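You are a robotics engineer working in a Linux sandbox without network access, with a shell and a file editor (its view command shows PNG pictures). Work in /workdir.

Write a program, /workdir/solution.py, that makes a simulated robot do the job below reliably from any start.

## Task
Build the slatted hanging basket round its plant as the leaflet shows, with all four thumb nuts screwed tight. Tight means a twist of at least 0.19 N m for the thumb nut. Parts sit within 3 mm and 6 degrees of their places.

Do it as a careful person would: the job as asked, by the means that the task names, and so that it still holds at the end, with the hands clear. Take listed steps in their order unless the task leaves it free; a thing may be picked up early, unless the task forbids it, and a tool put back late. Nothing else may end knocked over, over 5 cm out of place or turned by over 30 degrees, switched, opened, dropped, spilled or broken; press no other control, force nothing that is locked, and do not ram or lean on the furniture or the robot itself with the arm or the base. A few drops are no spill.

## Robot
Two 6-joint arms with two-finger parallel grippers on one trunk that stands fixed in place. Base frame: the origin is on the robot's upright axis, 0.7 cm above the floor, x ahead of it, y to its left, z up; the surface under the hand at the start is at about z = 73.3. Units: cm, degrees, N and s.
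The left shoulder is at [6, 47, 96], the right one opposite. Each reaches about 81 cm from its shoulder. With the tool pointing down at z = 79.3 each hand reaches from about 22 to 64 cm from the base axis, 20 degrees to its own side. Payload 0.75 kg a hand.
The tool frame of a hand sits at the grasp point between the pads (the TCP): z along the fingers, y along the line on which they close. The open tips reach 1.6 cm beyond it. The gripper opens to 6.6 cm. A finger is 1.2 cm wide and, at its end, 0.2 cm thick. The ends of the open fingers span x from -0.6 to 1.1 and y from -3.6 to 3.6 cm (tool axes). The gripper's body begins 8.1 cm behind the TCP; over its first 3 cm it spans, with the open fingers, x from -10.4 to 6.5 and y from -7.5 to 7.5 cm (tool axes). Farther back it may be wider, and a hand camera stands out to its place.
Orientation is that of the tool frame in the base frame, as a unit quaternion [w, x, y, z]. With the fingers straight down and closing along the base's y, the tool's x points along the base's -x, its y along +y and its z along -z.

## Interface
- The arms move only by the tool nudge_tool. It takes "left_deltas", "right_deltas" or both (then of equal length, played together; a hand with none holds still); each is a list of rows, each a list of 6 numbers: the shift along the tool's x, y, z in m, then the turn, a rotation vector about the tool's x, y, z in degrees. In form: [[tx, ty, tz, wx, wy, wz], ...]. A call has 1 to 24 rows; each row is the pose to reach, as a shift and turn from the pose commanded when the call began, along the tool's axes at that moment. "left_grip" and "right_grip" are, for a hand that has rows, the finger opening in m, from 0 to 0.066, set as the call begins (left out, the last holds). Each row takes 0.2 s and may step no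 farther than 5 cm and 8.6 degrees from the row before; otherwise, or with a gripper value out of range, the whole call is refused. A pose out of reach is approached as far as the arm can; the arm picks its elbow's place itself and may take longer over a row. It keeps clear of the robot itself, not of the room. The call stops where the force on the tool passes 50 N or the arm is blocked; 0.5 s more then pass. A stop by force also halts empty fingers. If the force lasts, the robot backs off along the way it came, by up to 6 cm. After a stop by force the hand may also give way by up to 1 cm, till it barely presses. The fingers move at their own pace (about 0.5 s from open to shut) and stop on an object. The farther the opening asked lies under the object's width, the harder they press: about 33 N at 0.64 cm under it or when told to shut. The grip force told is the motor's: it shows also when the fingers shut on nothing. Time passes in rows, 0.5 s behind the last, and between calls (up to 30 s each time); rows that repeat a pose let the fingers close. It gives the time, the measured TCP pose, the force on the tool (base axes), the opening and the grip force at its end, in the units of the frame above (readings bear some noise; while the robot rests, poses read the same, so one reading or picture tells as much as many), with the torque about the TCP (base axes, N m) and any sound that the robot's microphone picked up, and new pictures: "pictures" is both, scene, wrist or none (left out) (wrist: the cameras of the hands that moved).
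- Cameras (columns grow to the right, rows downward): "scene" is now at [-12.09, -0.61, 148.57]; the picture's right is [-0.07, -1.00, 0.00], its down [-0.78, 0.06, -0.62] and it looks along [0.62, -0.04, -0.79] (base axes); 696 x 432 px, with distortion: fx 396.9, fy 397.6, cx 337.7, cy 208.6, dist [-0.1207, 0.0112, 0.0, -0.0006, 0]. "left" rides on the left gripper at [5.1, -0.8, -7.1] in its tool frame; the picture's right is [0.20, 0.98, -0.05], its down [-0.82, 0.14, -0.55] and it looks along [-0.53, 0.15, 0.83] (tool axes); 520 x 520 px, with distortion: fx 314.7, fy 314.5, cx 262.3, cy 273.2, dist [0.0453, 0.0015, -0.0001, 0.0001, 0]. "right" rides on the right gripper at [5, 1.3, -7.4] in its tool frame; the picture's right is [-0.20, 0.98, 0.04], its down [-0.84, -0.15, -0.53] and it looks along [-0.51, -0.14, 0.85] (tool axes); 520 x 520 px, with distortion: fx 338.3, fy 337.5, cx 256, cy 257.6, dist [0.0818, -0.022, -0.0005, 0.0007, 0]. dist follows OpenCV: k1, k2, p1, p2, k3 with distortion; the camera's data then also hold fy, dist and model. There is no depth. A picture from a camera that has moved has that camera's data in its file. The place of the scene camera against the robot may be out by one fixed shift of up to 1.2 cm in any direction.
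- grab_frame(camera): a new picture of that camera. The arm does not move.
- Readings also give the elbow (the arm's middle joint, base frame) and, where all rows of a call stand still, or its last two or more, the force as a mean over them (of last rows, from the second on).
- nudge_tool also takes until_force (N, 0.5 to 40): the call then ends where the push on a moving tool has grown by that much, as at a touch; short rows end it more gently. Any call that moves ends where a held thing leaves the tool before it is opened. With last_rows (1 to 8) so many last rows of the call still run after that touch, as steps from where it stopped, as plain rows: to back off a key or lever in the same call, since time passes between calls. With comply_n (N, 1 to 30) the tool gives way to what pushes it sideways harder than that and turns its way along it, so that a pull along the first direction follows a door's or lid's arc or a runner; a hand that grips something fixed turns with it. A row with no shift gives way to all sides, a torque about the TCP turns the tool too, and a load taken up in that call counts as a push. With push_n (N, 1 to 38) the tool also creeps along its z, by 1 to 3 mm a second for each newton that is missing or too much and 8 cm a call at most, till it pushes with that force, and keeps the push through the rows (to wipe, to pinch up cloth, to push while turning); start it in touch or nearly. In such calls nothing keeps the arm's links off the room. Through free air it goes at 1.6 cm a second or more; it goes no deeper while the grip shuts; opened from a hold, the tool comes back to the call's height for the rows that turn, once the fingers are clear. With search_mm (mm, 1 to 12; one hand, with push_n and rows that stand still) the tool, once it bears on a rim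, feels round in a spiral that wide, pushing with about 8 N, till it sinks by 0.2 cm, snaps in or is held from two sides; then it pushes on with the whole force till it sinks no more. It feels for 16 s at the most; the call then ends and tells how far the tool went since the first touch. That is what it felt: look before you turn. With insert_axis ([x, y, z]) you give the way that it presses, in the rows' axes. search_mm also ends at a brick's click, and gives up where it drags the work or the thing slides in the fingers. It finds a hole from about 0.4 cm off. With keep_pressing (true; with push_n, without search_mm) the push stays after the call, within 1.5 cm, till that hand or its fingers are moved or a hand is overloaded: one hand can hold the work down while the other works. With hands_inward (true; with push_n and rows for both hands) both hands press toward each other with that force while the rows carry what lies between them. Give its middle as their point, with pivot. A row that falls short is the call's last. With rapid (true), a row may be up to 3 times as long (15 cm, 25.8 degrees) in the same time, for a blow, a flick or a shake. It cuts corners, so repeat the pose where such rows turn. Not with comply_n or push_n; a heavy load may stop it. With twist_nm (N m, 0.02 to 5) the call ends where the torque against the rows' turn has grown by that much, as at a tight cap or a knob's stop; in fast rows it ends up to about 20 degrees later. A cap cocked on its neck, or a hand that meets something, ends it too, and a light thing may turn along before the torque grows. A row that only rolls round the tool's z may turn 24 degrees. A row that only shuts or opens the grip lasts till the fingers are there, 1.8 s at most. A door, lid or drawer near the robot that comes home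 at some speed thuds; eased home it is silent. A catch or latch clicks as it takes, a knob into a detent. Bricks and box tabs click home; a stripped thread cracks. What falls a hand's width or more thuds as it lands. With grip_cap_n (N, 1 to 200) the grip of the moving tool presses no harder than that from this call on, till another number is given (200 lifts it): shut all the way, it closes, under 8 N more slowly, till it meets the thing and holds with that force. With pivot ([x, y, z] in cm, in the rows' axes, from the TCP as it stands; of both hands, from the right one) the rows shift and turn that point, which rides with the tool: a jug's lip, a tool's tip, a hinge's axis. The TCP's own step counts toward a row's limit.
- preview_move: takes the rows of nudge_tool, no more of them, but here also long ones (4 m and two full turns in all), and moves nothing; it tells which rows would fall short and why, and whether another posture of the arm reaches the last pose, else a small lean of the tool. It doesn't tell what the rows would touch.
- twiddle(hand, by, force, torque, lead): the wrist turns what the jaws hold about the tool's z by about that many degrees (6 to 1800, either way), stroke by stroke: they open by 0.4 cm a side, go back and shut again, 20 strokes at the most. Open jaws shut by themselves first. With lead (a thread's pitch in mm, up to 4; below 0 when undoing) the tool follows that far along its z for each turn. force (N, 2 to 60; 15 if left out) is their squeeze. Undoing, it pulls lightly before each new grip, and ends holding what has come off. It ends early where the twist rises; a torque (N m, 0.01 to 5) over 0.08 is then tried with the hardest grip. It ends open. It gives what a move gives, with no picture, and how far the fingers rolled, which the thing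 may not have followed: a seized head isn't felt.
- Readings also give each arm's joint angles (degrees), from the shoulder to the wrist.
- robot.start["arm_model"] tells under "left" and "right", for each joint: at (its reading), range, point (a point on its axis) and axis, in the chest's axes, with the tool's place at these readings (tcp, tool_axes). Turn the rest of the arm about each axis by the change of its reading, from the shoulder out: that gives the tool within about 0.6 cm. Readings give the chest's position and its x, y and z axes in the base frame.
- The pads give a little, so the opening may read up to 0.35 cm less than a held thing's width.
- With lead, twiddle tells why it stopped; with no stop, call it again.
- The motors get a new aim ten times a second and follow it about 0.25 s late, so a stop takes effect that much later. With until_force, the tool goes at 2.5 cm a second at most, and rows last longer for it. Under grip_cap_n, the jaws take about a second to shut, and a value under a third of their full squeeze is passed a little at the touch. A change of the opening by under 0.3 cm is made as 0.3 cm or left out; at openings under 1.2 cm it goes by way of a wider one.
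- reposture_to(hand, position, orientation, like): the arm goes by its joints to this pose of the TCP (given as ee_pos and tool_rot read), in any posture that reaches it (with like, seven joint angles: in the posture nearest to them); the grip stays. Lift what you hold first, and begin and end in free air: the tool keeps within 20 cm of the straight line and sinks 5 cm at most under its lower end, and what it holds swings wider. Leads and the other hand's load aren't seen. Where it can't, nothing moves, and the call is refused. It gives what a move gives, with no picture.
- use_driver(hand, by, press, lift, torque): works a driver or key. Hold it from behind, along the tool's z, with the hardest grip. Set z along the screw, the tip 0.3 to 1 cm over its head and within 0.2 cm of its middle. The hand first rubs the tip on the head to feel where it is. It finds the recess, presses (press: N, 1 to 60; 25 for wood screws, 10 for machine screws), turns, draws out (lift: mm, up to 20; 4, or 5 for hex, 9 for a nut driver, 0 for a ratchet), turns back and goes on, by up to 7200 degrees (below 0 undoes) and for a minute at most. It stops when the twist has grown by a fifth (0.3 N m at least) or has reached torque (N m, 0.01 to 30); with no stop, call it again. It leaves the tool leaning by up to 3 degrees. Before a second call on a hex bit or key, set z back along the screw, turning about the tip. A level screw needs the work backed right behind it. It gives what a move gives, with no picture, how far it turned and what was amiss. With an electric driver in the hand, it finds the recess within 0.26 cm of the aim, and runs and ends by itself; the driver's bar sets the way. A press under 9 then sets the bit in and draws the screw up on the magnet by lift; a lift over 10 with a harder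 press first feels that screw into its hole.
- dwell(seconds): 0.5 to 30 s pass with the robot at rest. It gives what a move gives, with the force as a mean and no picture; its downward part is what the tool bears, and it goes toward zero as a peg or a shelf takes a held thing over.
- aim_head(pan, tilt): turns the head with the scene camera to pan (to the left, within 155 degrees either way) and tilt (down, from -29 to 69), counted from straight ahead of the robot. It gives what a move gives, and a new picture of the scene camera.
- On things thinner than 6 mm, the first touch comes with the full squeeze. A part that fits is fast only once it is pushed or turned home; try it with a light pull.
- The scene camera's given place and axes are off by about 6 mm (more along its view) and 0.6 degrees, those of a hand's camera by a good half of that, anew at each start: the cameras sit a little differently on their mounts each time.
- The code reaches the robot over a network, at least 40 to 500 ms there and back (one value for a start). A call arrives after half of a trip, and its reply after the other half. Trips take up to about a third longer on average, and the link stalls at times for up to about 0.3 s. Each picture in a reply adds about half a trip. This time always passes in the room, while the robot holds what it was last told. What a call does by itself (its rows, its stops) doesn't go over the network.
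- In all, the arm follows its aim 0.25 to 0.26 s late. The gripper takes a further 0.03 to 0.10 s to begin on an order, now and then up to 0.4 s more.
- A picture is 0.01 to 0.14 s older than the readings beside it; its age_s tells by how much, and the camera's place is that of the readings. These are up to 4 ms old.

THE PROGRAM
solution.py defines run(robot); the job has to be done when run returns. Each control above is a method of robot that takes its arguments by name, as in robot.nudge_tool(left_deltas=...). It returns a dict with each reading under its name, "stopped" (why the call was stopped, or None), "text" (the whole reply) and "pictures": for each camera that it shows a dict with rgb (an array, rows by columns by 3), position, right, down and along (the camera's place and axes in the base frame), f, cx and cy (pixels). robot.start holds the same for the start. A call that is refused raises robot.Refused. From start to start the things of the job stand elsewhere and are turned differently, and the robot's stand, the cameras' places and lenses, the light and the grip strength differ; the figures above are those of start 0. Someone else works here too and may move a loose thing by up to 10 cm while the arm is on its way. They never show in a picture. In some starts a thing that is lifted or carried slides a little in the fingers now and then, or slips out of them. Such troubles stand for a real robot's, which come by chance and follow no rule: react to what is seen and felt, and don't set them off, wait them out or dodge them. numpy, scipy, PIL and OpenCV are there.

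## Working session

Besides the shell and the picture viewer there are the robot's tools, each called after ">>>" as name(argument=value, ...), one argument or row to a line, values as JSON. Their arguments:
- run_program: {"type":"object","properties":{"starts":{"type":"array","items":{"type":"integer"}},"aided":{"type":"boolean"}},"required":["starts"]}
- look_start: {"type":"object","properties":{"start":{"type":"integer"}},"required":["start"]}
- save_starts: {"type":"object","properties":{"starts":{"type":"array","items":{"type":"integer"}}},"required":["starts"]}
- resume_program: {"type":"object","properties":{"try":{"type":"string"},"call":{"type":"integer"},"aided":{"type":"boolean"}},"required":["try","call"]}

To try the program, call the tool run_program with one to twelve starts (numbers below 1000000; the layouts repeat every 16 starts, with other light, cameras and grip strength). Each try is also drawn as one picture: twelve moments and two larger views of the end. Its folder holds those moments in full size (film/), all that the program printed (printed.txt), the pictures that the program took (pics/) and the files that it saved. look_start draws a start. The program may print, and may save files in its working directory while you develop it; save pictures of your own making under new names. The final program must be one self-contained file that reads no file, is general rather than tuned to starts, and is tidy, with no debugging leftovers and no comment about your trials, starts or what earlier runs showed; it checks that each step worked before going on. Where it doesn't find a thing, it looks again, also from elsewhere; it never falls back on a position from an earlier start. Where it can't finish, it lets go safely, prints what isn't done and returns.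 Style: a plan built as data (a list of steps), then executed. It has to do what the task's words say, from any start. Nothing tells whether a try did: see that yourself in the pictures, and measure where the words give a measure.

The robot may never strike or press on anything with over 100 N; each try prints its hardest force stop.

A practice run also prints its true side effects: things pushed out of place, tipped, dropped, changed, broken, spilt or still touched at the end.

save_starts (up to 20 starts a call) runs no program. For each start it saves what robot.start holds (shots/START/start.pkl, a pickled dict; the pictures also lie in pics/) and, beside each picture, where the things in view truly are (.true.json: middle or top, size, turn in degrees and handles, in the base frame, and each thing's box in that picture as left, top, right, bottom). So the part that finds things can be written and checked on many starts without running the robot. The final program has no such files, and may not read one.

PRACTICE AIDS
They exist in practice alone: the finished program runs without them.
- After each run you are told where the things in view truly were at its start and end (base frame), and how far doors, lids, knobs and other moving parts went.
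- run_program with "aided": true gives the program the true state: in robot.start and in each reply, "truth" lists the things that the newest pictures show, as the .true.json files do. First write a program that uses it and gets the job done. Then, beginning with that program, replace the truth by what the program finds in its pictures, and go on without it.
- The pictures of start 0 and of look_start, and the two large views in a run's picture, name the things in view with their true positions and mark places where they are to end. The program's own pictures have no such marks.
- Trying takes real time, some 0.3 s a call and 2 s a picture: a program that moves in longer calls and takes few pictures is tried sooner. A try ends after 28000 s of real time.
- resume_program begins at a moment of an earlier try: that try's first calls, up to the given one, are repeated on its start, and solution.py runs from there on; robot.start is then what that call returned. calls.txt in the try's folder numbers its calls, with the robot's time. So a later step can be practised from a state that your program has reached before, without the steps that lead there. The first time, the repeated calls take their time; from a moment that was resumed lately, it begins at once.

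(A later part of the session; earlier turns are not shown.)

```bash
cd /workdir; ls; ls src; wc -l src/*; cat build.sh; cat src/00_head.py src/10_geometry.py
```

```text
__pycache__
ba.py
build.sh
cache
core.py
cv.py
dev.py
dry.py
exp.py
fit1.py
fit2.py
geo.py
kin.py
mont.py
pics
runs
shots
solution.py
src
start0
t1.py
t2.py
t3.py
t4.py
t5.py
t6.py
t7.py
t8.py
t9.py
tmp
xp.py
00_head.py
10_geometry.py
20_arm.py
30_calib.py
40_parts.py
50_see.py
60_bench.py
70_choose.py
   21 src/00_head.py
  164 src/10_geometry.py
  259 src/20_arm.py
   92 src/30_calib.py
  159 src/40_parts.py
  228 src/50_see.py
  184 src/60_bench.py
  149 src/70_choose.py
 1256 total
#!/bin/bash
cd /workdir; cat src/*.py > core.py
"""Build the slatted hanging basket round its plant.

Lengths are in cm, angles in degrees, all places in the robot's base frame.
"""
import itertools
from dataclasses import dataclass, field, replace
from functools import cache, cached_property

import cv2
import numpy as np
from scipy import ndimage
from scipy.optimize import least_squares
from scipy.sparse import coo_matrix
from scipy.sparse.csgraph import connected_components
from scipy.spatial.transform import Rotation


class Setback(Exception):
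    """An attempt went wrong in a way that another attempt may put right."""


# ---------------------------------------------------------------- geometry

UP = np.array([0.0, 0.0, 1.0])


def rot_x(angle):
    c, s = np.cos(np.radians(angle)), np.sin(np.radians(angle))
    return np.array([[1, 0, 0], [0, c, -s], [0, s, c]])


def rot_y(angle):
    c, s = np.cos(np.radians(angle)), np.sin(np.radians(angle))
    return np.array([[c, 0, s], [0, 1, 0], [-s, 0, c]])


def rot_z(angle):
    c, s = np.cos(np.radians(angle)), np.sin(np.radians(angle))
    return np.array([[c, -s, 0], [s, c, 0], [0, 0, 1]])


def from_rotvec(vector):
    return cv2.Rodrigues(np.radians(np.asarray(vector, float)))[0]


def to_rotvec(matrix):
    return Rotation.from_matrix(matrix).as_rotvec(degrees=True)


def norm(vectors):
    return np.linalg.norm(vectors, axis=-1)


def unit(vectors):
    return vectors / (norm(vectors)[..., None] + 1e-12)


def heading(vector):
    return float(np.degrees(np.arctan2(vector[1], vector[0])))


def wrap(angle, period=360.0):
    return (angle + period / 2) % period - period / 2


def circle(radius, z=0.0, count=24):
    angles = (np.arange(count) + 0.5) * 2 * np.pi / count
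    return np.c_[radius * np.cos(angles), radius * np.sin(angles), np.full(count, z)]


class Pose:
    """A rigid frame: its origin p and the matrix R whose columns are its axes."""

    def __init__(self, p=(0, 0, 0), R=np.eye(3)):
        self.p, self.R = np.array(p, float), np.array(R, float)

    def __matmul__(self, other):
        return Pose(self.p + self.R @ other.p, self.R @ other.R)

    def __call__(self, points):
        return np.asarray(points, float) @ self.R.T + self.p

    @property
    def inverse(self):
        return Pose(-self.p @ self.R, self.R.T)

    @property
    def yaw(self):
        return heading(self.R[:, 0])

    def shifted(self, shift):
        return Pose(self.p + shift, self.R)

    def raised(self, height):
        return self.shifted(UP * height)

    def nudged(self, change):
        """The pose after a shift and a turn (six numbers) along its own axes."""
        return self @ Pose(change[:3], from_rotvec(change[3:6]))

    def towards(self, other, share):
        turn = to_rotvec(self.R.T @ other.R) * share
        return Pose(self.p + (other.p - self.p) * share, self.R @ from_rotvec(turn))


FINGERS_DOWN = np.diag([-1.0, 1.0, -1.0])


# ---------------------------------------------------------------- pictures

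class View:
    """A picture with its lens and the pose of the camera that took it."""

    def __init__(self, picture, arm=None):
        self.rgb = np.ascontiguousarray(picture["rgb"], np.uint8)
        self.f = float(picture["f"])
        self.matrix = np.array([[self.f, 0, picture["cx"]],
                                [0, picture.get("fy", self.f), picture["cy"]], [0, 0, 1]])
        self.dist = np.array(picture.get("dist", np.zeros(5)), float)
        axes = np.array([picture["right"], picture["down"], picture["along"]], float).T
        self.pose = Pose(picture["position"], Rotation.from_matrix(axes).as_matrix())
        self.clear = np.ones(self.rgb.shape[:2], bool)
        if arm is not None:
            self.arm, self.side, self.motors, self.gap = arm, arm.side, arm.motors.copy(), arm.gap
            self.attach(arm)

    def attach(self, arm):
        """Take the camera's pose from the arm's calibration and blank out the fingers."""
        self.tool = arm.pose_at(self.motors)
        self.pose = self.tool @ arm.mount
        hidden = np.zeros(self.rgb.shape[:2], np.uint8)
        for side in (-1, 1):
            hidden |= self.silhouette(self.tool(finger_points(self.gap, side)))
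        margin = 13 if arm.calibrated else 61
        self.clear = cv2.dilate(hidden, np.ones((margin, margin), np.uint8)) == 0

    @cached_property
    def colour(self):
        """The picture, balanced against the table's paint."""
        return cv2.GaussianBlur((self.rgb * self.arm.balance).astype(np.float32), (0, 0), 0.6)

    def project(self, points):
        local = (np.asarray(points, float) - self.pose.p) @ self.pose.R
        x, y = np.moveaxis(local[..., :2] / np.maximum(local[..., 2:], 0.3), -1, 0)
        k1, k2, p1, p2, k3 = self.dist
        r2 = np.minimum(x * x + y * y, 3.0)
        radial = 1 + r2 * (k1 + r2 * (k2 + r2 * k3))
        u = x * radial + 2 * p1 * x * y + p2 * (r2 + 2 * x * x)
        v = y * radial + 2 * p2 * x * y + p1 * (r2 + 2 * y * y)
        return np.stack([u, v], -1) * self.matrix.diagonal()[:2] + self.matrix[:2, 2]

    def local_rays(self, pixels):
        pixels = np.asarray(pixels, float)
        flat = cv2.undistortPointsIter(pixels.reshape(-1, 1, 2), self.matrix, self.dist, None, None,
                                       (cv2.TERM_CRITERIA_COUNT, 20, 0)).reshape(-1, 2)
        return unit(np.c_[flat, np.ones(len(flat))]).reshape(*pixels.shape[:-1], 3)

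    def on_plane(self, pixels, point, normal=UP):
        """Where the rays of these pixels meet a plane."""
        rays = self.local_rays(pixels) @ self.pose.R.T
        return self.pose.p + rays * (((point - self.pose.p) @ normal) / (rays @ normal))[..., None]

    def shows(self, pixels, border=2):
        """Which pixels lie inside the picture and beside the fingers."""
        rows, cols = self.clear.shape
        u, v = np.moveaxis(np.round(pixels).astype(int), -1, 0)
        inside = (u >= border) & (u < cols - border) & (v >= border) & (v < rows - border)
        return inside & self.clear[v.clip(0, rows - 1), u.clip(0, cols - 1)]

    def silhouette(self, points):
        """Mask of the convex body spanned by these points."""
        mask = np.zeros(self.rgb.shape[:2], np.uint8)
        points = points[(points - self.pose.p) @ self.pose.R[:, 2] > 0.3]
        if len(points) > 2:
            pixels = np.round(self.project(points)).clip(-20000, 20000).astype(np.int32)
            cv2.fillConvexPoly(mask, cv2.convexHull(pixels), 1)
        return mask


def sample(image, pixels):
    """Interpolated values of an image on a two-dimensional array of pixel places."""
    return cv2.remap(image, np.asarray(pixels, np.float32), None, cv2.INTER_LINEAR,
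                     borderMode=cv2.BORDER_REPLICATE)
```

```bash
cd /workdir; cat src/20_arm.py
```

```text
# ---------------------------------------------------------------- arms

FINGERTIP = 1.6           # how far the tips reach beyond the grasp point
WIDE_OPEN = 6.6
WRIST_TO_TOOL = np.array([[0.0, 0, 1], [0, 1, 0], [-1, 0, 0]])
MOTOR_LOW = np.array([-100.0, -60, 21, -150, 14, -168])
MOTOR_HIGH = np.array([100.0, 67.5, 165, 150, 122, 168])
# A finger's cross-sections, from the tip back: z, lowest x, highest x, thickness.
FINGER = np.array([[1.6, -0.6, 0.7, 0.2], [-1.4, -1.5, 1.6, 1.3],
                   [-4.8, -2.6, 2.6, 2.0], [-7.8, -2.3, 2.3, 2.2]])


@cache
def finger_points(gap, side):
    """Points on the surface of one finger, in the tool frame."""
    z = np.linspace(FINGER[-1, 0], FINGER[0, 0], 15)
    low, high, thick = (np.interp(z, FINGER[::-1, 0], FINGER[::-1, k]) for k in (1, 2, 3))
    return np.vstack([np.c_[low + (high - low) * across, side * (gap / 2 + thick * out), z]
                      for across in (0, 0.25, 0.5, 0.75, 1) for out in (0, 1)])


def box_points(xs, ys, zs, step=0.9):
    spans = [np.linspace(a, b, int(np.ceil((b - a) / step)) + 1) for a, b in (xs, ys, zs)]
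    grid = np.stack(np.meshgrid(*spans, indexing="ij"), -1)
    shell = np.ones(grid.shape[:3], bool)
    shell[1:-1, 1:-1, 1:-1] = False
    return grid[shell]


class Arm:
    """One arm: its kinematics, its calibration and its moves, which make up for joint friction."""

    def __init__(self, robot, side):
        self.robot, self.side = robot, side
        self.inward = 1 if side == "right" else -1
        model = robot.start["arm_model"][side]
        points = np.array(model["point"]) + robot.start["chest position"]
        self.shoulder = points[1]
        start = self._angles(model["at"])
        self.upper = (points[3] - points[1]) @ rot_z(start[0]) @ rot_y(start[1]) * [1, 0, 1]
        self.fore = norm(points[5] - points[3])
        self.hand = norm(np.subtract(model["tcp"], model["point"][5]))
        self.offsets = np.zeros(6)
        self.calibrated = False
        # Where a motor comes to rest against its aim after moving down (row 0) or up (row 1).
        self.lag = np.array([[0.15, 1.15, 0.6, 0.3, 0.3, 0.15], [-0.15, -0.7, -0.45, -0.2, -0.2, -0.15]])
        self.sense = np.zeros(6)
        self.read(robot.start)
        self.aim, self.anchored = self.motors.copy(), False
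        self.mount = self.pose.inverse @ View(robot.start["pictures"][side]).pose
        self.body = np.vstack([box_points((-1.9, 1.9), (-7.5, 7.5), (-10.2, -7.8)),
                               box_points((-3, 3), (-3.5, 3.5), (-17, -9), 1.5),
                               box_points((-10.4, -3), (-2.2, 2.2), (-14, -10), 1.2),
                               box_points((-3, 1.4), (-1, 1), (-2, 0.4)) + self.mount.p])

    def _angles(self, reading):
        return np.delete(reading, 2) * [self.inward, 1, 1, self.inward, 1, self.inward]

    def forward(self, joints):
        upper = rot_z(joints[0]) @ rot_y(joints[1])
        fore = upper @ rot_y(joints[2] - 90)
        hand = fore @ rot_x(joints[3]) @ rot_y(joints[4]) @ rot_x(joints[5])
        tip = self.shoulder + upper @ self.upper + fore[:, 0] * self.fore + hand[:, 0] * self.hand
        return Pose(tip, hand @ WRIST_TO_TOOL)

    def pose_at(self, motors):
        return self.forward(motors + self.offsets)

    @property
    def pose(self):
        return self.pose_at(self.motors)

    def solve(self, pose, margin=0.0):
        """The motor angles that put the tool at this pose, or None if it is out of reach."""
        wrist = pose.p - pose.R[:, 2] * self.hand - self.shoulder
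        span, upper = norm(wrist), norm(self.upper)
        bend = (span ** 2 - upper ** 2 - self.fore ** 2) / (2 * upper * self.fore)
        if abs(bend) >= 1:
            return None
        crook = np.arctan2(self.upper[0], self.upper[2])
        rise = np.arccos((span ** 2 + upper ** 2 - self.fore ** 2) / (2 * span * upper))
        base = np.degrees([np.arctan2(wrist[1], wrist[0]),
                           np.arctan2(norm(wrist[:2]), wrist[2]) - rise - crook, np.arccos(bend) + crook])
        m = (rot_z(base[0]) @ rot_y(base[1] + base[2] - 90)).T @ pose.R @ WRIST_TO_TOOL.T
        hand = np.degrees([np.arctan2(m[1, 0], -m[2, 0]), np.arccos(np.clip(m[0, 0], -1, 1)),
                           np.arctan2(m[0, 1], m[0, 2])])
        motors = np.r_[base, hand] - self.offsets
        if np.any(motors < MOTOR_LOW + margin) or np.any(motors > MOTOR_HIGH - margin):
            return None
        return motors

    def reach_to(self, point):
        return norm(np.asarray(point)[..., :2] - self.shoulder[:2])

    def forearm(self, motors):
        """Points along the arm's middle line from the wrist to the elbow."""
        joints, tool = motors + self.offsets, self.pose_at(motors)
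        elbow = self.shoulder + rot_z(joints[0]) @ rot_y(joints[1]) @ self.upper
        return np.linspace(tool([0, 0, -self.hand]), elbow, 12)

    def jacobian(self, motors, point=(0, 0, 0)):
        """Shift of a point of the tool frame for one degree of each motor."""
        here = self.forward(motors)(point)
        return np.array([self.forward(motors + step)(point) - here for step in np.eye(6) * 0.01]).T * 100

    def read(self, reply):
        """Take over a reply's readings; the tool's place refines the rounded joint angles."""
        rough = self._angles(reply[f"{self.side}_joint angles"])
        slope = self.jacobian(rough)
        miss = reply[f"{self.side}_ee_pos"] - self.forward(rough).p
        self.motors = rough + slope.T @ np.linalg.solve(slope @ slope.T + 0.15 * np.eye(3), miss)
        self.gap = reply[f"{self.side}_finger_gap"]
        self.force = np.array(reply[f"{self.side}_force"])
        self.torque = np.array(reply[f"{self.side}_ft_torque"])

    def send(self, aims, grip=None, look=False, **options):
        """Play a list of motor aims as rows. Returns the hand camera's view if one is asked for."""
        aims = list(aims)
        while aims:
            batch, aims = aims[:20], aims[20:]
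            origin = self.forward(self.aim).inverse
            steps = [origin @ self.forward(aim) for aim in batch]
            call = {f"{self.side}_deltas": [np.r_[s.p / 100, to_rotvec(s.R)].tolist() for s in steps]}
            if grip is not None:
                call[f"{self.side}_grip"] = float(np.clip(grip, 0, WIDE_OPEN)) / 100
            if look and not aims:
                call["pictures"] = "wrist"
            reply = self.robot.nudge_tool(**call, **options)
            self.read(reply)
            self.aim = batch[-1].copy()
            if reply["stopped"]:
                self.aim, self.anchored = self.motors.copy(), False
                raise Setback(f"the {self.side} arm was stopped: {reply['stopped']}")
        return View(reply["pictures"][self.side], self) if look else None

    def anchor(self):
        """In free air, give the arm an absolute aim, so that later rows start from a known pose."""
        if not self.anchored:
            motors = np.clip(self.motors, MOTOR_LOW, MOTOR_HIGH)
            pose = self.forward(motors)
            like = np.insert(motors * [self.inward, 1, 1, self.inward, 1, self.inward], 2, 0)
            quaternion = np.roll(Rotation.from_matrix(pose.R).as_quat(), 1)
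            reply = self.robot.reposture_to(hand=self.side, position=pose.p.tolist(),
                                            orientation=quaternion.tolist(), like=like.tolist())
            self.read(reply)
            self.aim, self.anchored = motors, not reply["stopped"]

    def _lead(self, sense):
        """How far each aim must lie ahead for a motor that moves in this sense (0: rests)."""
        return -(self.lag[0] * (1 - sense) + self.lag[1] * (1 + sense)) / 2

    def follow(self, path, hold=0, learn=True, **options):
        """Move along a list of motor angles, one to a row."""
        path = np.array([self.motors, *path])
        travel = np.abs(np.diff(path, axis=0)).sum(0)
        aims = []
        for before, after in zip(path, path[1:]):
            self.sense = np.where(np.abs(after - before) > 1e-4, np.sign(after - before), self.sense) * (travel > 0.03)
            aims += self._between(aims[-1] if aims else self.aim, after + self._lead(self.sense), 4.8, 8.4)
        view = self.send(aims + aims[-1:] * hold, **options)
        if learn:
            last_run = (path[-1] - np.where(self.sense > 0, path.min(0), path.max(0))) * self.sense
            moved = np.abs(self.motors - path[0]) > 0.05
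            for joint in np.flatnonzero((last_run > 0.03) & (self.sense != 0)):
                miss = np.clip(self.motors[joint] - path[-1, joint], -0.6, 0.6)
                self.lag[int(self.sense[joint] > 0), joint] += (0.35 if moved[joint] else 0.6) * miss
        return view

    def _between(self, start, end, shift, turn):
        """Motor angles from start (left out) to end in steps of at most this shift and turn."""
        count = 1
        while True:
            path = [start + (end - start) * k / count for k in range(count + 1)]
            poses = [self.forward(motors) for motors in path]
            worst = max(max(norm(b.p - a.p) / shift, norm(to_rotvec(a.R.T @ b.R)) / turn)
                        for a, b in zip(poses, poses[1:]))
            worst = max(worst, np.abs(end - start).max() / count / 12)
            if worst <= 1:
                return path[1:]
            count = max(count + 1, int(count * worst))

    def reach(self, pose):
        motors = self.solve(pose)
        if motors is None:
            raise Setback(f"a pose is out of the {self.side} arm's reach")
        return motors

    def line(self, start, end, step):
        """Motor angles along a straight line of the tool."""
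        count = max(1, int(np.ceil(max(norm(end.p - start.p) / step, norm(to_rotvec(start.R.T @ end.R)) / 7))))
        return [self.reach(start.towards(end, (k + 1) / count)) for k in range(count)]

    def sweep(self, start, end):
        """Motor angles along the joints' shortest way, with a pause at its start so that no corner is cut."""
        return [start] + self._between(start, end, 3.4, 7.5)

    def way(self, start, pose):
        """Motor angles to a pose: along a straight line if the arm can follow one."""
        try:
            return [start] + self.line(self.pose_at(start), pose, 2.5)
        except Setback:
            return self.sweep(start, self.reach(pose))

    def slide(self, *poses, step=2.5, **options):
        """Move the tool in straight lines through these poses."""
        path = []
        for start, end in zip((self.pose, *poses), poses):
            path += self.line(start, end, step)
        return self.follow(path, **options)

    def swing(self, pose, **options):
        """Move to a pose by the joints' shortest way."""
        return self.follow(self.sweep(self.motors, self.reach(pose))[1:], **options)

    def settle(self, pose, tolerance, points=((0, 0, 0),), slack=0.15, tries=10):
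        """Correct until these tool points lie within tolerance sideways, and within slack in height."""
        wanted = self.reach(pose)
        weights = np.tile([1 / tolerance, 1 / tolerance, 1 / slack], len(points))
        slope = np.vstack([self.jacobian(wanted + self.offsets, point) for point in points]) * weights[:, None]
        for attempt in range(tries + 1):
            miss = pose(points) - self.pose(points)
            error = wanted - self.motors
            if norm(miss[:, :2]).max() < tolerance and np.abs(miss[:, 2]).max() < slack and np.abs(error).max() < 1.2:
                return True
            if attempt < tries:
                self.follow([self.motors + self._fewest_motors(slope, miss.ravel() * weights, error)], hold=1)
        return False

    @staticmethod
    def _fewest_motors(slope, miss, error):
        """The correction with the least expected miss: each motor that moves adds its own scatter."""
        scatter = np.array([0.07, 0.1, 0.1, 0.16, 0.16, 0.12])
        slope, miss = np.vstack([slope, np.eye(6) / 0.9]), np.r_[miss, error / 0.9]
        best, least = error, np.inf
        for used in itertools.product((False, True), repeat=6):
            used = np.array(used)
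            if used.any():
                step = np.zeros(6)
                step[used] = np.linalg.lstsq(slope[:, used], miss, rcond=None)[0]
                likely = np.sign(step) * np.maximum(np.abs(step), 1.5 * scatter)
                cost = np.sum((slope @ likely - miss) ** 2) + np.sum((slope * scatter * used) ** 2)
                if cost < least:
                    best, least = step, cost
        return best

    def rest(self, rows=1, **options):
        """Hold still, to work the fingers or to take a picture."""
        return self.send([self.aim] * rows, **options)

    def look(self):
        return self.rest(look=True)

    def above(self, bearing, radius, height, yaw=0.0, pitch=0.0, roll=0.0):
        """A pose with the fingers about downward, given round the shoulder; angles count inward."""
        facing = rot_z(self.inward * bearing)
        turn = rot_z(self.inward * yaw) @ rot_y(-pitch) @ rot_x(self.inward * roll)
        return Pose(self.shoulder * [1, 1, 0] + facing @ [radius, 0, height], facing @ turn @ FINGERS_DOWN)
```

```bash
cd /workdir; cat src/30_calib.py src/40_parts.py
```

```text
# ---------------------------------------------------------------- calibration

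# Views round each shoulder: bearing, radius, height, yaw, pitch, roll.
SURVEY_VIEWS = [
    (-12, 40, 103, 20, -8, 0), (12, 42, 104, 65, 0, 12), (35, 42, 101, 35, -12, 0), (58, 40, 104, 10, -10, 0),
    (55, 34, 103, -35, 0, 0), (45, 44, 101, -75, 5, 12), (28, 46, 103, -10, 5, -20), (15, 40, 102, -55, -5, -12),
    (40, 28, 106, 0, -10, 18), (20, 30, 101, 10, 8, -18), (5, 40, 101, 15, -18, 0), (0, 27, 104, -15, -5, 18),
    (-22, 36, 101, 50, 0, -15), (-38, 31, 106, -35, 0, 0), (-28, 27, 104, 0, -8, 0)]


def feature_tracks(views):
    """Features seen in several views: for each sighting its view, its track and its ray."""
    sift = cv2.SIFT_create(1400, contrastThreshold=0.01, enable_precise_upscale=True)
    rays, codes = [], []
    for view in views:
        grey = cv2.cvtColor(view.rgb, cv2.COLOR_RGB2GRAY)
        spots, code = sift.detectAndCompute(grey, view.clear.astype(np.uint8))
        rays.append(view.local_rays([spot.pt for spot in spots]))
        codes.append(np.sqrt(code / code.sum(1, keepdims=True)))
    first = np.cumsum([0] + [len(r) for r in rays])
    links = []
    for i, j in itertools.combinations(range(len(views)), 2):
        alike = codes[i] @ codes[j].T
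        own = np.arange(len(alike))
        match, best = alike.argmax(1), alike.max(1)
        mutual = best >= alike.max(0)[match]
        alike[own, match] = 0
        a = own[mutual & (1 - best < 0.6 * (1 - alike.max(1)))]
        if len(a) < 14:
            continue
        flat = [r[:, :2] / r[:, 2:] for r in (rays[i][a], rays[j][match[a]])]
        agree = cv2.findEssentialMat(*flat, np.eye(3), cv2.RANSAC, 0.99, 1.2 / views[i].f, 150)[1]
        if agree is not None and agree.sum() >= 12:
            a = a[agree.ravel() > 0]
            links.append(np.c_[first[i] + a, first[j] + match[a]])
    if not links:
        raise Setback("the hand cameras' pictures have nothing in common")
    links = np.vstack(links)
    graph = coo_matrix((np.ones(len(links)), links.T), shape=(first[-1], first[-1]))
    track = connected_components(graph, directed=False)[1]
    seen_in = np.repeat(np.arange(len(views)), np.diff(first))
    sightings = np.bincount(track)
    distinct = np.bincount(np.unique(np.c_[track, seen_in], axis=0)[:, 0])
    keep = ((sightings >= 2) & (sightings == distinct))[track]
    return seen_in[keep], np.unique(track[keep], return_inverse=True)[1], np.vstack(rays)[keep]


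def calibrate(arms, views):
    """Find the joints' zero errors and the hand cameras' seats. Returns the table's height."""
    seen_in, track, rays = feature_tracks(views)
    gather = coo_matrix((np.ones(len(track)), (track, np.arange(len(track))))).tocsr()
    spread = np.tile([0.5, 0.6, 0.8, 3, 3, 3, 0.3, 0.3, 0.3, 0.25, 0.25, 0.25], len(arms))

    def triangulate(errors, weights):
        errors = dict(zip(arms, errors.reshape(-1, 12)))
        poses = [arms[v.side].forward(v.motors + errors[v.side][:6]) @ arms[v.side].mount.nudged(errors[v.side][6:])
                 for v in views]
        origins = np.array([pose.p for pose in poses])[seen_in]
        along = np.einsum("nij,nj->ni", np.array([pose.R for pose in poses])[seen_in], rays)
        across = (np.eye(3) * 1.000001 - along[:, :, None] * along[:, None]) * weights[:, None, None] ** 2
        points = np.linalg.solve((gather @ across.reshape(-1, 9)).reshape(-1, 3, 3),
                                 (gather @ np.einsum("nij,nj->ni", across, origins))[..., None])[..., 0]
        sight = points[track] - origins
        return points, (unit(sight) - along) * views[0].f, norm(sight)

    errors, trust, distance = np.zeros(len(spread)), np.ones(len(track)), np.full(len(track), 40.0)
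    for blur in (30, 15, 8, 4, 2, 1, 1, 0.6, 0.6, 0.6, 0.6, 0.6):
        points, miss, distance = triangulate(errors, trust / distance)
        trust = (distance > 12) / (1 + (norm(miss) / blur / 2) ** 2) + 1e-4
        sound = (gather @ (trust > 0.6) >= 3) & (np.abs(points[:, 2] - 74) < 4) & (np.abs(points[:, 1]) < 75)
        heights = points[sound, 2]
        if len(heights) < 15:
            raise Setback("too little of the table was recognised")
        table = heights[np.exp(-((heights[:, None] - heights) / 0.2) ** 2).sum(1).argmax()]
        level = sound * (blur <= 1) * 3 / (1 + ((points[:, 2] - table) / 0.2) ** 2) + 1e-9

        def residuals(trial):
            places, off, _ = triangulate(trial, trust / distance)
            uneven = places[:, 2] - np.average(places[:, 2], weights=level ** 2)
            return np.r_[(off * trust[:, None]).ravel(), uneven * level, trial / spread]

        now = residuals(errors)
        slope = np.array([residuals(errors + step) - now for step in np.eye(len(errors)) * 1e-3]).T * 1e3
        errors -= np.linalg.solve(slope.T @ slope, slope.T @ now)
    table = np.average(triangulate(errors, trust / distance)[0][:, 2], weights=level ** 2)
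    for arm, own in zip(arms.values(), errors.reshape(-1, 12)):
        arm.offsets, arm.mount, arm.calibrated = own[:6], arm.mount.nudged(own[6:]), True
    for view in views:
        view.attach(arms[view.side])
    return float(table)


# ---------------------------------------------------------------- the kit

# Sizes at scale 1. A part's frame lies in the middle of its underside, with x along its length.
SIZE = {"brown": (15, 1.8, 1.6), "white": (15, 1.8, 1.6), "strap": (14, 1.8, 0.3),
        "nut": (2.46, 2.46, 1.1), "plant": (5.6, 5.6, 8.4), "floor": (15, 15, 2.6)}
SLATS = ("brown", "white")
ROD = 6.0                 # rods and holes stand this far from the middle
ROD_TOP = 13.7
RING_RADIUS, RING_TOP = 2.55, 3.6
LOOP_LEG, LOOP_TOP, WIRE = 1.8, 4.8, 0.5
PLANT_TOP, POT_FOOT = 17.0, 2.05
BOARDS = (-6, -3, 0, 3, 6)
CORNERS = np.array([[1, 1, 0], [-1, 1, 0], [-1, -1, 0], [1, -1, 0]]) * ROD

# The room that things take up, as rounded prisms: x, y, half length, half width, radius, foot, top.
RODS = [(x, y, 0, 0, 0.3, 2.6, ROD_TOP) for x, y, _ in CORNERS]
PRISMS = {"brown": [(0, 0, 7.4, 0.8, 0.1, 0, 1.6)], "white": [(0, 0, 7.4, 0.8, 0.1, 0, 1.6)],
          "strap": [(0, 0, 6.9, 0.8, 0.1, 0, 0.3), (0, 0, 1.8, 0, 0.25, 0, 3.6), (0, 0, 1.2, 0, 0.25, 0, LOOP_TOP)],
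          "nut": [(0, 0, 0, 0, 1.25, 0, 1.1)],
          "plant": [(0, 0, 0, 0, 2.4, 0, 4), (0, 0, 0, 0, 2.8, 4, PLANT_TOP)],
          "floor": [(0, 0, 7.4, 7.4, 0.1, 0, 2.6), (0, 0, 0, 0, RING_RADIUS, 0, RING_TOP), *RODS],
          "rods": RODS,
          "basket": [(0, 0, 7.4, 7.4, 0.1, 0, ROD_TOP), (0, 0, 0, 0, 2.8, 0, 2.6 + PLANT_TOP),
                     (0, 0, 1.8, ROD, 0.25, 0, 12.2 + LOOP_TOP)]}


def block(length, width, low, high, x=0.0, y=0.0):
    return np.array([CORNERS / ROD * [length / 2, width / 2, 0] * full + [x, y, z]
                     for full, z in ((0, low), (1, low), (1, high), (0, high))])


def turned(profile, x=0.0, count=24):
    return np.array([circle(radius, z, count) + [x, 0, 0] for radius, z in profile])


def edges_of(rings, step):
    """Points on the edges of a surface given as rings of corners: place, direction and both faces' normals."""
    after = np.roll(rings, -1, 1)
    faces = unit(np.cross(after[1:] - rings[:-1], rings[1:] - after[:-1]))
    edges = np.vstack([np.stack([rings[1:-1], after[1:-1], faces[:-1], faces[1:]], 2).reshape(-1, 4, 3),
                       np.stack([rings[:-1], rings[1:], faces, np.roll(faces, 1, 1)], 2).reshape(-1, 4, 3)])
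    points = []
    for start, end, one, other in edges[np.sum(edges[:, 2] * edges[:, 3], 1) < 0.999]:
        count = int(np.ceil(np.sqrt(norm(end - start) / step) * 1.5 - 0.6))
        points += [[start + (end - start) * (k + 0.5) / count, unit(end - start), one, other] for k in range(count)]
    return np.array(points)


@cache
def model_edges(kind):
    length, width, height = SIZE[kind]
    if kind == "floor":
        points = np.vstack([edges_of(block(length, 1.8, height / 2, height, y=y)[1:], 0.25) for y in BOARDS])
        return points[norm(points[:, 0, :2]) > 3.6]
    if kind == "nut":
        return edges_of(turned([(0, 0), (length / 2, 0), (length / 2, height), (0.31, height), (0.31, height - 0.03)]), 0.15)
    if kind == "plant":
        profile = [(0, 0), (POT_FOOT, 0), (length / 2, height), (2.55, height), (2.55, height - 0.01)]
        return edges_of(turned(profile, count=36), 0.1)
    edges = [edges_of(block(length, width, 0, height), 0.04)]
    bore = [(0.6, height), (0.5, height), (0.37, height - 0.17), (0.37, height - 0.2)]
    if kind == "strap":
        bore = [(0.6, height), (0.38, height), (0.38, height - 0.03)]
        wire, bend = circle(WIRE / 2, 0, 18) - [LOOP_LEG, 0, 0], LOOP_TOP - LOOP_LEG - WIRE / 2
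        arch = [wire @ rot_y(angle).T + UP * bend for angle in range(0, 181, 15)]
        edges.append(edges_of(np.array([wire + UP * height, *arch, arch[-1] + UP * (height - bend)]), 0.08))
    return np.vstack(edges + [edges_of(turned(bore, x), 0.2) for x in (-ROD, ROD)])


@dataclass(eq=False)
class Part:
    kind: str
    pose: Pose
    scale: float
    built: bool = False
    view: View = None       # the close view that it was last measured in

    @property
    def size(self):
        return np.array(SIZE[self.kind]) * self.scale

    def at(self, points):
        """Where points of the scale-1 model are."""
        return self.pose(np.asarray(points, float) * self.scale)

    def varied(self, change):
        """A copy, shifted and turned in its own axes and scaled (seven numbers)."""
        return replace(self, pose=self.pose.nudged(change), scale=self.scale * (1 + change[6]))

    @property
    def upright(self):
        return self.pose.R[2, 2] > 0.95

    def skin(self):
        return self.at(model_skin(self.kind))


@cache
def model_skin(kind):
    """Points all over a part's surface."""
    return np.vstack([box_points((x - a - r, x + a + r), (y - b - r, y + b + r), (low, high), 1.2) if a else
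                      np.vstack([circle(r, z, int(3 + 3 * r)) + [x, y, 0] for z in np.linspace(low, high, 8)])
                      for x, y, a, b, r, low, high in PRISMS[kind]])


@dataclass(eq=False)
class Grasp:
    tool: Pose              # in the part's frame
    width: float
    opening: float
    approach: float         # length of the straight way in, along the fingers
    cost: float
    builds: bool            # whether the part can be built in with it


def grasp_at(contact, width, play, sole, yaw, lean, roll=0, cost=0.0, builds=False, approach=3.0, beyond=1.8):
    """A grasp at a point of a part, with the fingertips staying above the height of sole."""
    turn = rot_z(yaw) @ rot_x(roll) @ rot_y(-lean) @ FINGERS_DOWN
    opening = min(width + 2 * play, WIDE_OPEN)
    room = contact[2] - sole - 0.65 * abs(turn[2, 0]) - (opening / 2 + 0.2) * abs(turn[2, 1])
    beyond = min(beyond, room / -turn[2, 2])
    return Grasp(Pose(contact + turn[:, 2] * (beyond - FINGERTIP), turn), width, opening, approach,
                 cost + abs(lean) / 30 + abs(roll) / 8, builds)


@cache
def grasps_of(kind, scale):
    """The ways to take an upright part, the best first."""
    def point(x, y, z):
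        return np.array([x, y, z]) * scale

    width = SIZE[kind][1] * scale
    if kind in SLATS:
        grasps = [grasp_at(rot_z(yaw) @ point(x, 0, 0.9), width, 0.5 if roll else 0.7, 0.15 if roll else 0.35,
                           yaw, lean, roll, cost=-min(lean, 8) / 15, builds=x == -4.3 and not roll and lean <= 32)
                  for yaw in (0, 180) for x in (-4.3, 0, 4.3) for lean in (-20, -10, 0, 8, 16, 24, 32, 42)
                  for roll in (0, -12, 12, -24, 24, -32, 32)]
    elif kind == "strap":
        leans = (-20, -10, 0, 10, 20, 30, 40, 48)
        grasps = [grasp_at(point(0, 0, 4.3), WIRE * scale, 1.0, 1.0, yaw, lean, roll, builds=not roll and lean <= 20)
                  for yaw in (0, 180) for lean in leans for roll in (0, -12, 12, -24, 24)]
        grasps += [grasp_at(point(0, 0, 2.6), (2 * LOOP_LEG + WIRE) * scale, 0.9, 1.0, yaw + skew, lean,
                            cost=0.5 + abs(skew) / 10, approach=4.5)
                   for yaw in (-90, 90) for skew in (0, -15, 15) for lean in leans]
    elif kind == "nut":
        grasps = [grasp_at(point(0, 0, 0.7), width, 0.7, 0.2, yaw, lean, builds=not lean)
                  for yaw in range(0, 360, 15) for lean in (-30, -15, 0, 12, 22, 32, 42)]
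    elif kind == "plant":
        grasps = [grasp_at(point(0, 0, 7.9), width, 1.0, 0, yaw, lean, builds=True, approach=6.5, beyond=1.3)
                  for yaw in range(0, 360, 10) for lean in (42, 50, 60)]
    else:
        grasps = [grasp_at(point(0, 0, 3.2), 2 * RING_RADIUS * scale, 1.0, 2.8 * scale, yaw, lean, approach=4.5)
                  for yaw in range(0, 360, 15) for lean in (-8, 0, 8, 16)]
        grasps += [grasp_at(rot_z(yaw) @ point(-6.2, y, 2.1), 1.8 * scale, 0.35, 1.55 * scale, yaw, lean,
                            cost=6 + abs(y))
                   for yaw in (0, 180) for y in (0, -3, 3) for lean in (20, 30, 40)]
    return sorted(grasps, key=lambda grasp: grasp.cost)
```

```bash
cd /workdir; cat src/50_see.py
```

```text
# ---------------------------------------------------------------- finding things

TABLE_PAINT = np.array([0.88, 1.0, 0.89])


def ramp(value, zero, one):
    return np.clip((value - zero) / (one - zero), 0, 1)


def balance_of(views, table):
    """The colour gains of a camera that give the table ahead of the robot its known paint."""
    ahead = np.stack(np.meshgrid(np.arange(30.0, 62), np.arange(-45.0, 45), [table]), -1)[:, :, 0]
    colours = np.vstack([sample(view.rgb, view.project(ahead))[view.shows(view.project(ahead))] for view in views])
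    mint = colours[:, 1].astype(float) - colours[:, 0]
    return TABLE_PAINT / np.median(colours[mint >= np.percentile(mint, 90) - 12], 0)


def likeness(colour, kind):
    """How well colours, balanced against the table's paint, suit a kind of thing (0 to 1)."""
    red, green, blue = np.moveaxis(colour + 0.02, -1, 0)
    warmth, yellow = (red - blue) / red, (green - blue) / np.maximum(red - blue, 0.01)
    mint = 1 - (red + blue) / (2 * green)
    if kind in ("brown", "floor"):
        return ramp(red / green, 1.08, 1.22) * ramp(yellow, 0.72, 0.6) * ramp(yellow, -0.2, 0) * ramp(red, 0.45, 0.8)
    if kind == "pot":
        return ramp(red / green, 1.06, 1.16) * ramp(yellow, 0.8, 0.66) * ramp(yellow, -0.2, 0) * ramp(red, 0.15, 0.25)
    if kind == "white":
        return ramp(np.minimum(red, blue), 0.98, 1.14) * ramp(mint, 0.095, 0.055)
    if kind == "strap":
        return ramp(green, 0.88, 0.7) * ramp(warmth, 0.25, 0.14) * ramp(mint, 0.11, 0.06)
    if kind == "nut":
        return ramp(warmth, 0.22, 0.4) * ramp(yellow, 0.52, 0.64) * ramp(yellow, 1.3, 1.15) * ramp(red, 0.35, 0.55)
    if kind == "flower":
        return ramp(mint, -0.35, -0.7) * ramp(blue / green, 1.1, 1.4) * ramp(red, 0.3, 0.5)
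    return ramp(red / green, 1.0, 0.94) * ramp(blue / green, 0.66, 0.76) * ramp(green, 0.45, 0.6)


class Chart:
    """Views laid over each other on a level plane, as if seen from straight above."""

    def __init__(self, views, middle, spans, cell=0.25, steep=0.5, hiding=()):
        axes = [np.arange(-span, span + cell / 2, cell) for span in spans]
        self.points = np.stack(np.meshgrid(*axes, [0.0], indexing="ij"), -1)[:, :, 0] + middle
        self.cell = cell
        layers = np.full((*self.points.shape, len(views)), 255, np.uint8)
        for k, view in enumerate(views):
            pixels, sight = view.project(self.points), unit(self.points - view.pose.p)
            good = view.shows(pixels) & (sight[..., 2] < -steep) & (sight @ view.pose.R[:, 2] > 0.3)
            if hiding:
                good &= sample(sum(view.silhouette(part.skin()) for part in hiding), pixels) == 0
            layers[good, :, k] = np.minimum(sample(view.colour, pixels)[good] * 120, 254)
        layers.sort(-1)
        count = (layers < 255).sum(-1, keepdims=True)
        self.seen = count[..., 0, 0] > 0
        middles = np.take_along_axis(layers, np.concatenate([np.maximum(count - 1, 0), count], -1) // 2, -1)
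        self.colour = (middles.mean(-1) / 120 * self.seen[..., None]).astype(np.float32)

    def like(self, kind):
        return (likeness(self.colour, kind) * self.seen).astype(np.float32)

    def match(self, kind, scale, allowed, least=0.45):
        """The parts of a kind that show in the chart, with their scores, best first."""
        length, width, height = SIZE[kind]
        axis = np.arange(-int((length * 0.72 + 2) / self.cell), int((length * 0.72 + 2) / self.cell) + 1)
        around = np.stack(np.meshgrid(axis, axis, [0], indexing="ij"), -1)[:, :, 0] * self.cell / scale
        evidence = (self.like(kind) - 0.4) * self.seen
        best, yaws = np.zeros(self.seen.shape, np.float32), np.zeros(self.seen.shape)
        for yaw in [0] if kind == "nut" else range(0, 180, 3):
            x, y, _ = np.moveaxis(np.abs(around @ rot_z(yaw)), -1, 0)
            if kind == "nut":
                body = np.hypot(x, y) < length / 2
                beside = [np.abs(np.hypot(x, y) - length) < 0.5]
            elif kind == "floor":
                body = (x < length / 2) & (y < 6.9) & (np.abs(wrap(y, 3)) < 0.9)
                beside = [(x < 5) & (y < 6) & ~body, np.abs(np.maximum(x, y) - 8.2) < 0.5]
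            else:
                body = (x < length / 2) & (y < width / 2)
                beside = [(x < length / 2) & (np.abs(y - width) < 0.7), (np.abs(x - length / 2 - 1) < 0.8) & (y < 1)]
            kernel = body / body.sum() - sum(zone / zone.sum() for zone in beside) / len(beside)
            score = cv2.filter2D(evidence, -1, kernel.astype(np.float32), borderType=cv2.BORDER_CONSTANT)
            yaws[score > best] = yaw
            best = np.maximum(best, score)
        best *= allowed
        found = []
        while best.max() > least:
            index = np.unravel_index(best.argmax(), best.shape)
            pose = Pose(self.points[index] - UP * height * scale, rot_z(yaws[index]))
            found.append((float(best[index]), Part(kind, pose, scale)))
            best[np.all(np.abs(pose.inverse(self.points)[..., :2]) < [length / 2 + 1, width / 2 + 1], -1)] = 0
        return found


def find_plant(views, places, scale):
    """The plant at the one of these places where the most views show a pot under blossoms."""
    votes = []
    for kind, heights, blur in (("pot", (1, 2.5), 2), ("flower", (12, 14.5), 9)):
        total, count = 0, 0.5
        for view in views:
            mask = cv2.GaussianBlur(likeness(view.colour, kind), (0, 0), blur)
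            for height in heights:
                points = places + UP * height * scale
                pixels = view.project(points)
                good = view.shows(pixels) & ((points - view.pose.p) @ view.pose.R[:, 2] > 3)
                total, count = total + good * sample(mask, pixels[None])[0], count + good
        votes.append(total / count)
    score = (votes[0] + 0.15) * votes[1]
    return Part("plant", Pose(places[score.argmax()]), scale) if score.max() > 0.05 else None


PROBE = np.arange(-45, 45.1, 0.5)


def probe_edges(part, view, spread):
    """For each edge point in sight: the contrast peaks across it, its weight and how it moves with the pose."""
    model = model_edges(part.kind)
    points = part.at(model[:, 0])
    sight = view.pose.p - points
    facing = np.einsum("nkj,nj->nk", model[:, 2:] @ part.pose.R.T, sight) > 0
    pixels = view.project(points)
    along = view.project(points + 0.02 * model[:, 1] @ part.pose.R.T) - pixels + 1e-9
    sharp = np.sum(model[:, 2] * model[:, 3], 1) < 0.9
    weight = np.where(facing.all(1), 0.7 * sharp, facing.any(1)) * ramp(norm(along) * norm(sight) / view.f, 0, 0.014)
    keep = (weight > 0.1) & view.shows(pixels) & (sight @ view.pose.R[:, 2] < -2)
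    if part.kind == "plant":
        keep &= np.sum((points - part.pose.p)[:, :2] * unit(sight[:, :2]), 1) > -1
    if keep.sum() < 12:
        return None
    pixels, along = pixels[keep], unit(along[keep])
    across = along[:, ::-1] * [1, -1]
    lines = pixels[:, None] + across[:, None] * PROBE[:, None]
    profile = sum(sample(view.colour, lines + along[:, None] * k) for k in (-1.5, 0, 1.5)) + 0.5
    slope = 2 * ndimage.gaussian_filter1d(profile, 1.8, axis=1, order=1) / ndimage.uniform_filter1d(profile, 25, axis=1)
    contrast = norm(2 * slope - slope.mean(-1, keepdims=True))
    peaks = (contrast >= ndimage.maximum_filter1d(contrast, 5, axis=1)) * contrast ** 2 / (contrast ** 2 + 0.04 ** 2)
    moves = [np.sum((view.project(part.varied(step).at(model[keep, 0])) - pixels) * across, 1) * 100
             for step in spread / 100]
    return peaks, weight[keep], np.array(moves).T


def fit_edges(part, views, spread):
    """The part moved so that its edges suit the views, and the share of them that does.

    The spread tells how far it may be off: three shifts and three turns in its own axes, and the scale.
    A matrix gives such changes as its rows.
    """
    spread = np.diag(spread) if np.ndim(spread) == 1 else np.array(spread)
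    spread = spread[spread.any(1)]
    dice = np.random.default_rng(0)
    change, share = np.zeros(len(spread)), 0.0
    for scatter in (1.0, 0.3, 0.0):
        probes = [probe_edges(part.varied(change @ spread), view, spread) for view in views]
        if not any(probes):
            return part, 0.0
        peaks, weight, moves = (np.concatenate(column) for column in zip(*filter(None, probes)))
        step = np.zeros(len(spread))
        if scatter:
            few = dice.permutation(len(peaks))[:500]
            trials = dice.normal(0, scatter, (1500, len(spread)))
            for _ in range(7):
                blur = max(0.8, 0.25 * np.std(trials @ moves[few].T, 0).mean())
                near = np.minimum(ndimage.gaussian_filter1d(peaks[few], 2 * blur, axis=1) * 5 * blur, 1)
                index = np.round((trials @ moves[few].T - PROBE[0]) * 2).astype(int).clip(0, len(PROBE) - 1)
                merit = near[np.arange(len(few)), index] @ weight[few] / weight[few].sum()
                best = trials[np.argsort(0.008 * norm(change + trials) ** 2 - merit)[:60]]
                trials = np.vstack([best, dice.choice(best, 700) + 0.5 * (dice.choice(best, 700) - dice.choice(best, 700))])
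            step = best[0]
        for blur in (1.5, 1.2, 1, 0.8, 0.8, 0.8):
            pull = peaks * np.exp(-0.5 * ((PROBE - (moves @ step)[:, None]) / blur) ** 2)
            mass = pull.sum(1) + 1e-9
            trust = weight * mass / 4
            step = np.linalg.solve(moves.T * trust @ moves + np.eye(len(spread)),
                                   moves.T @ (trust * (pull @ PROBE) / mass) - change)
        change, share = change + step, float(np.average(mass > 0.25, weights=weight))
    return part.varied(change @ spread), share


def find_tip(view, guess, scale, reach):
    """The pixel of a rod's bright end face near this point, and how clearly it shows."""
    cell, half = 0.025, 18
    axis = np.arange(-round(reach / cell) - half, round(reach / cell) + half + 1) * cell
    patch = np.stack(np.meshgrid(axis, axis, [0], indexing="ij"), -1)[:, :, 0] * scale + guess
    pixels = view.project(patch)
    sight = unit(guess - view.pose.p)
    if sight @ view.pose.R[:, 2] < 0.3 or sight[2] > -0.4:
        return None, 0.0
    around = np.stack(np.meshgrid(*[np.arange(-half, half + 1) * cell] * 2, indexing="ij"), -1)
    radius, blur = norm(around), 0.8 * norm(guess - view.pose.p) / view.f
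    on_shaft = np.min([norm(around + sight[:2] / -sight[2] * depth) for depth in np.arange(0.1, 1, 0.1)], 0) < 0.3
    face = ramp(radius, 0.235, 0.235 - blur) * ramp(radius, 0.02, 0.12)
    rim = ramp(radius, 0.235, 0.235 + blur) * ramp(radius, 0.4, 0.33) * np.where(on_shaft, 0.3, 1)
    kernel = (face / face.sum() - rim / rim.sum()).astype(np.float32)
    shine = sample(view.colour, pixels).min(-1)
    score = cv2.matchTemplate(shine, kernel, cv2.TM_CCORR) * view.shows(pixels[half:-half, half:-half], 6)
    index = np.unravel_index(score.argmax(), score.shape)
    if min(index) == 0 or max(index) == len(score) - 1:
        return None, 0.0
    return pixels[half:-half, half:-half][index], float(score.max())


def fit_rods(floor, views, spread, corners=range(4), reaches=(0.7, 0.25)):
    """The floor moved so that its rods' ends suit the views, and the corners of the sightings that agree."""
    tips, spread = CORNERS + UP * ROD_TOP, np.array(spread, float)

    def misses(change, sightings):
        points = floor.varied(change * spread).at(tips)
        return np.array([view.project(points[k]) - pixel for view, k, pixel in sightings])

    def fitted(sightings):
        return least_squares(lambda trial: np.r_[misses(trial, sightings).ravel() / 0.6, trial], change).x

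    change, agreed = np.zeros(7), []
    for reach in reaches:
        points = floor.varied(change * spread).at(tips)
        sightings = [(view, k, *find_tip(view, points[k], floor.scale, reach)) for view in views for k in corners]
        sightings = [sighting[:3] for sighting in sightings if sighting[3] > 0.15]
        if len(sightings) < 2:
            return floor, []
        pairs = list(itertools.combinations(sightings, 2))
        trials = [fitted(pair) for pair in pairs[::len(pairs) // 25 + 1]] + [fitted(sightings), change]
        change = min(trials, key=lambda trial: np.sum(np.minimum(norm(misses(trial, sightings)), 2.5) ** 2)
                     + np.sum(trial ** 2) / 2)
        agreed = list(itertools.compress(sightings, norm(misses(change, sightings)) < 2.2))
        if len(agreed) < 2:
            return floor, []
        change = fitted(agreed)
    return floor.varied(change * spread), [k for _, k, _ in agreed]
```

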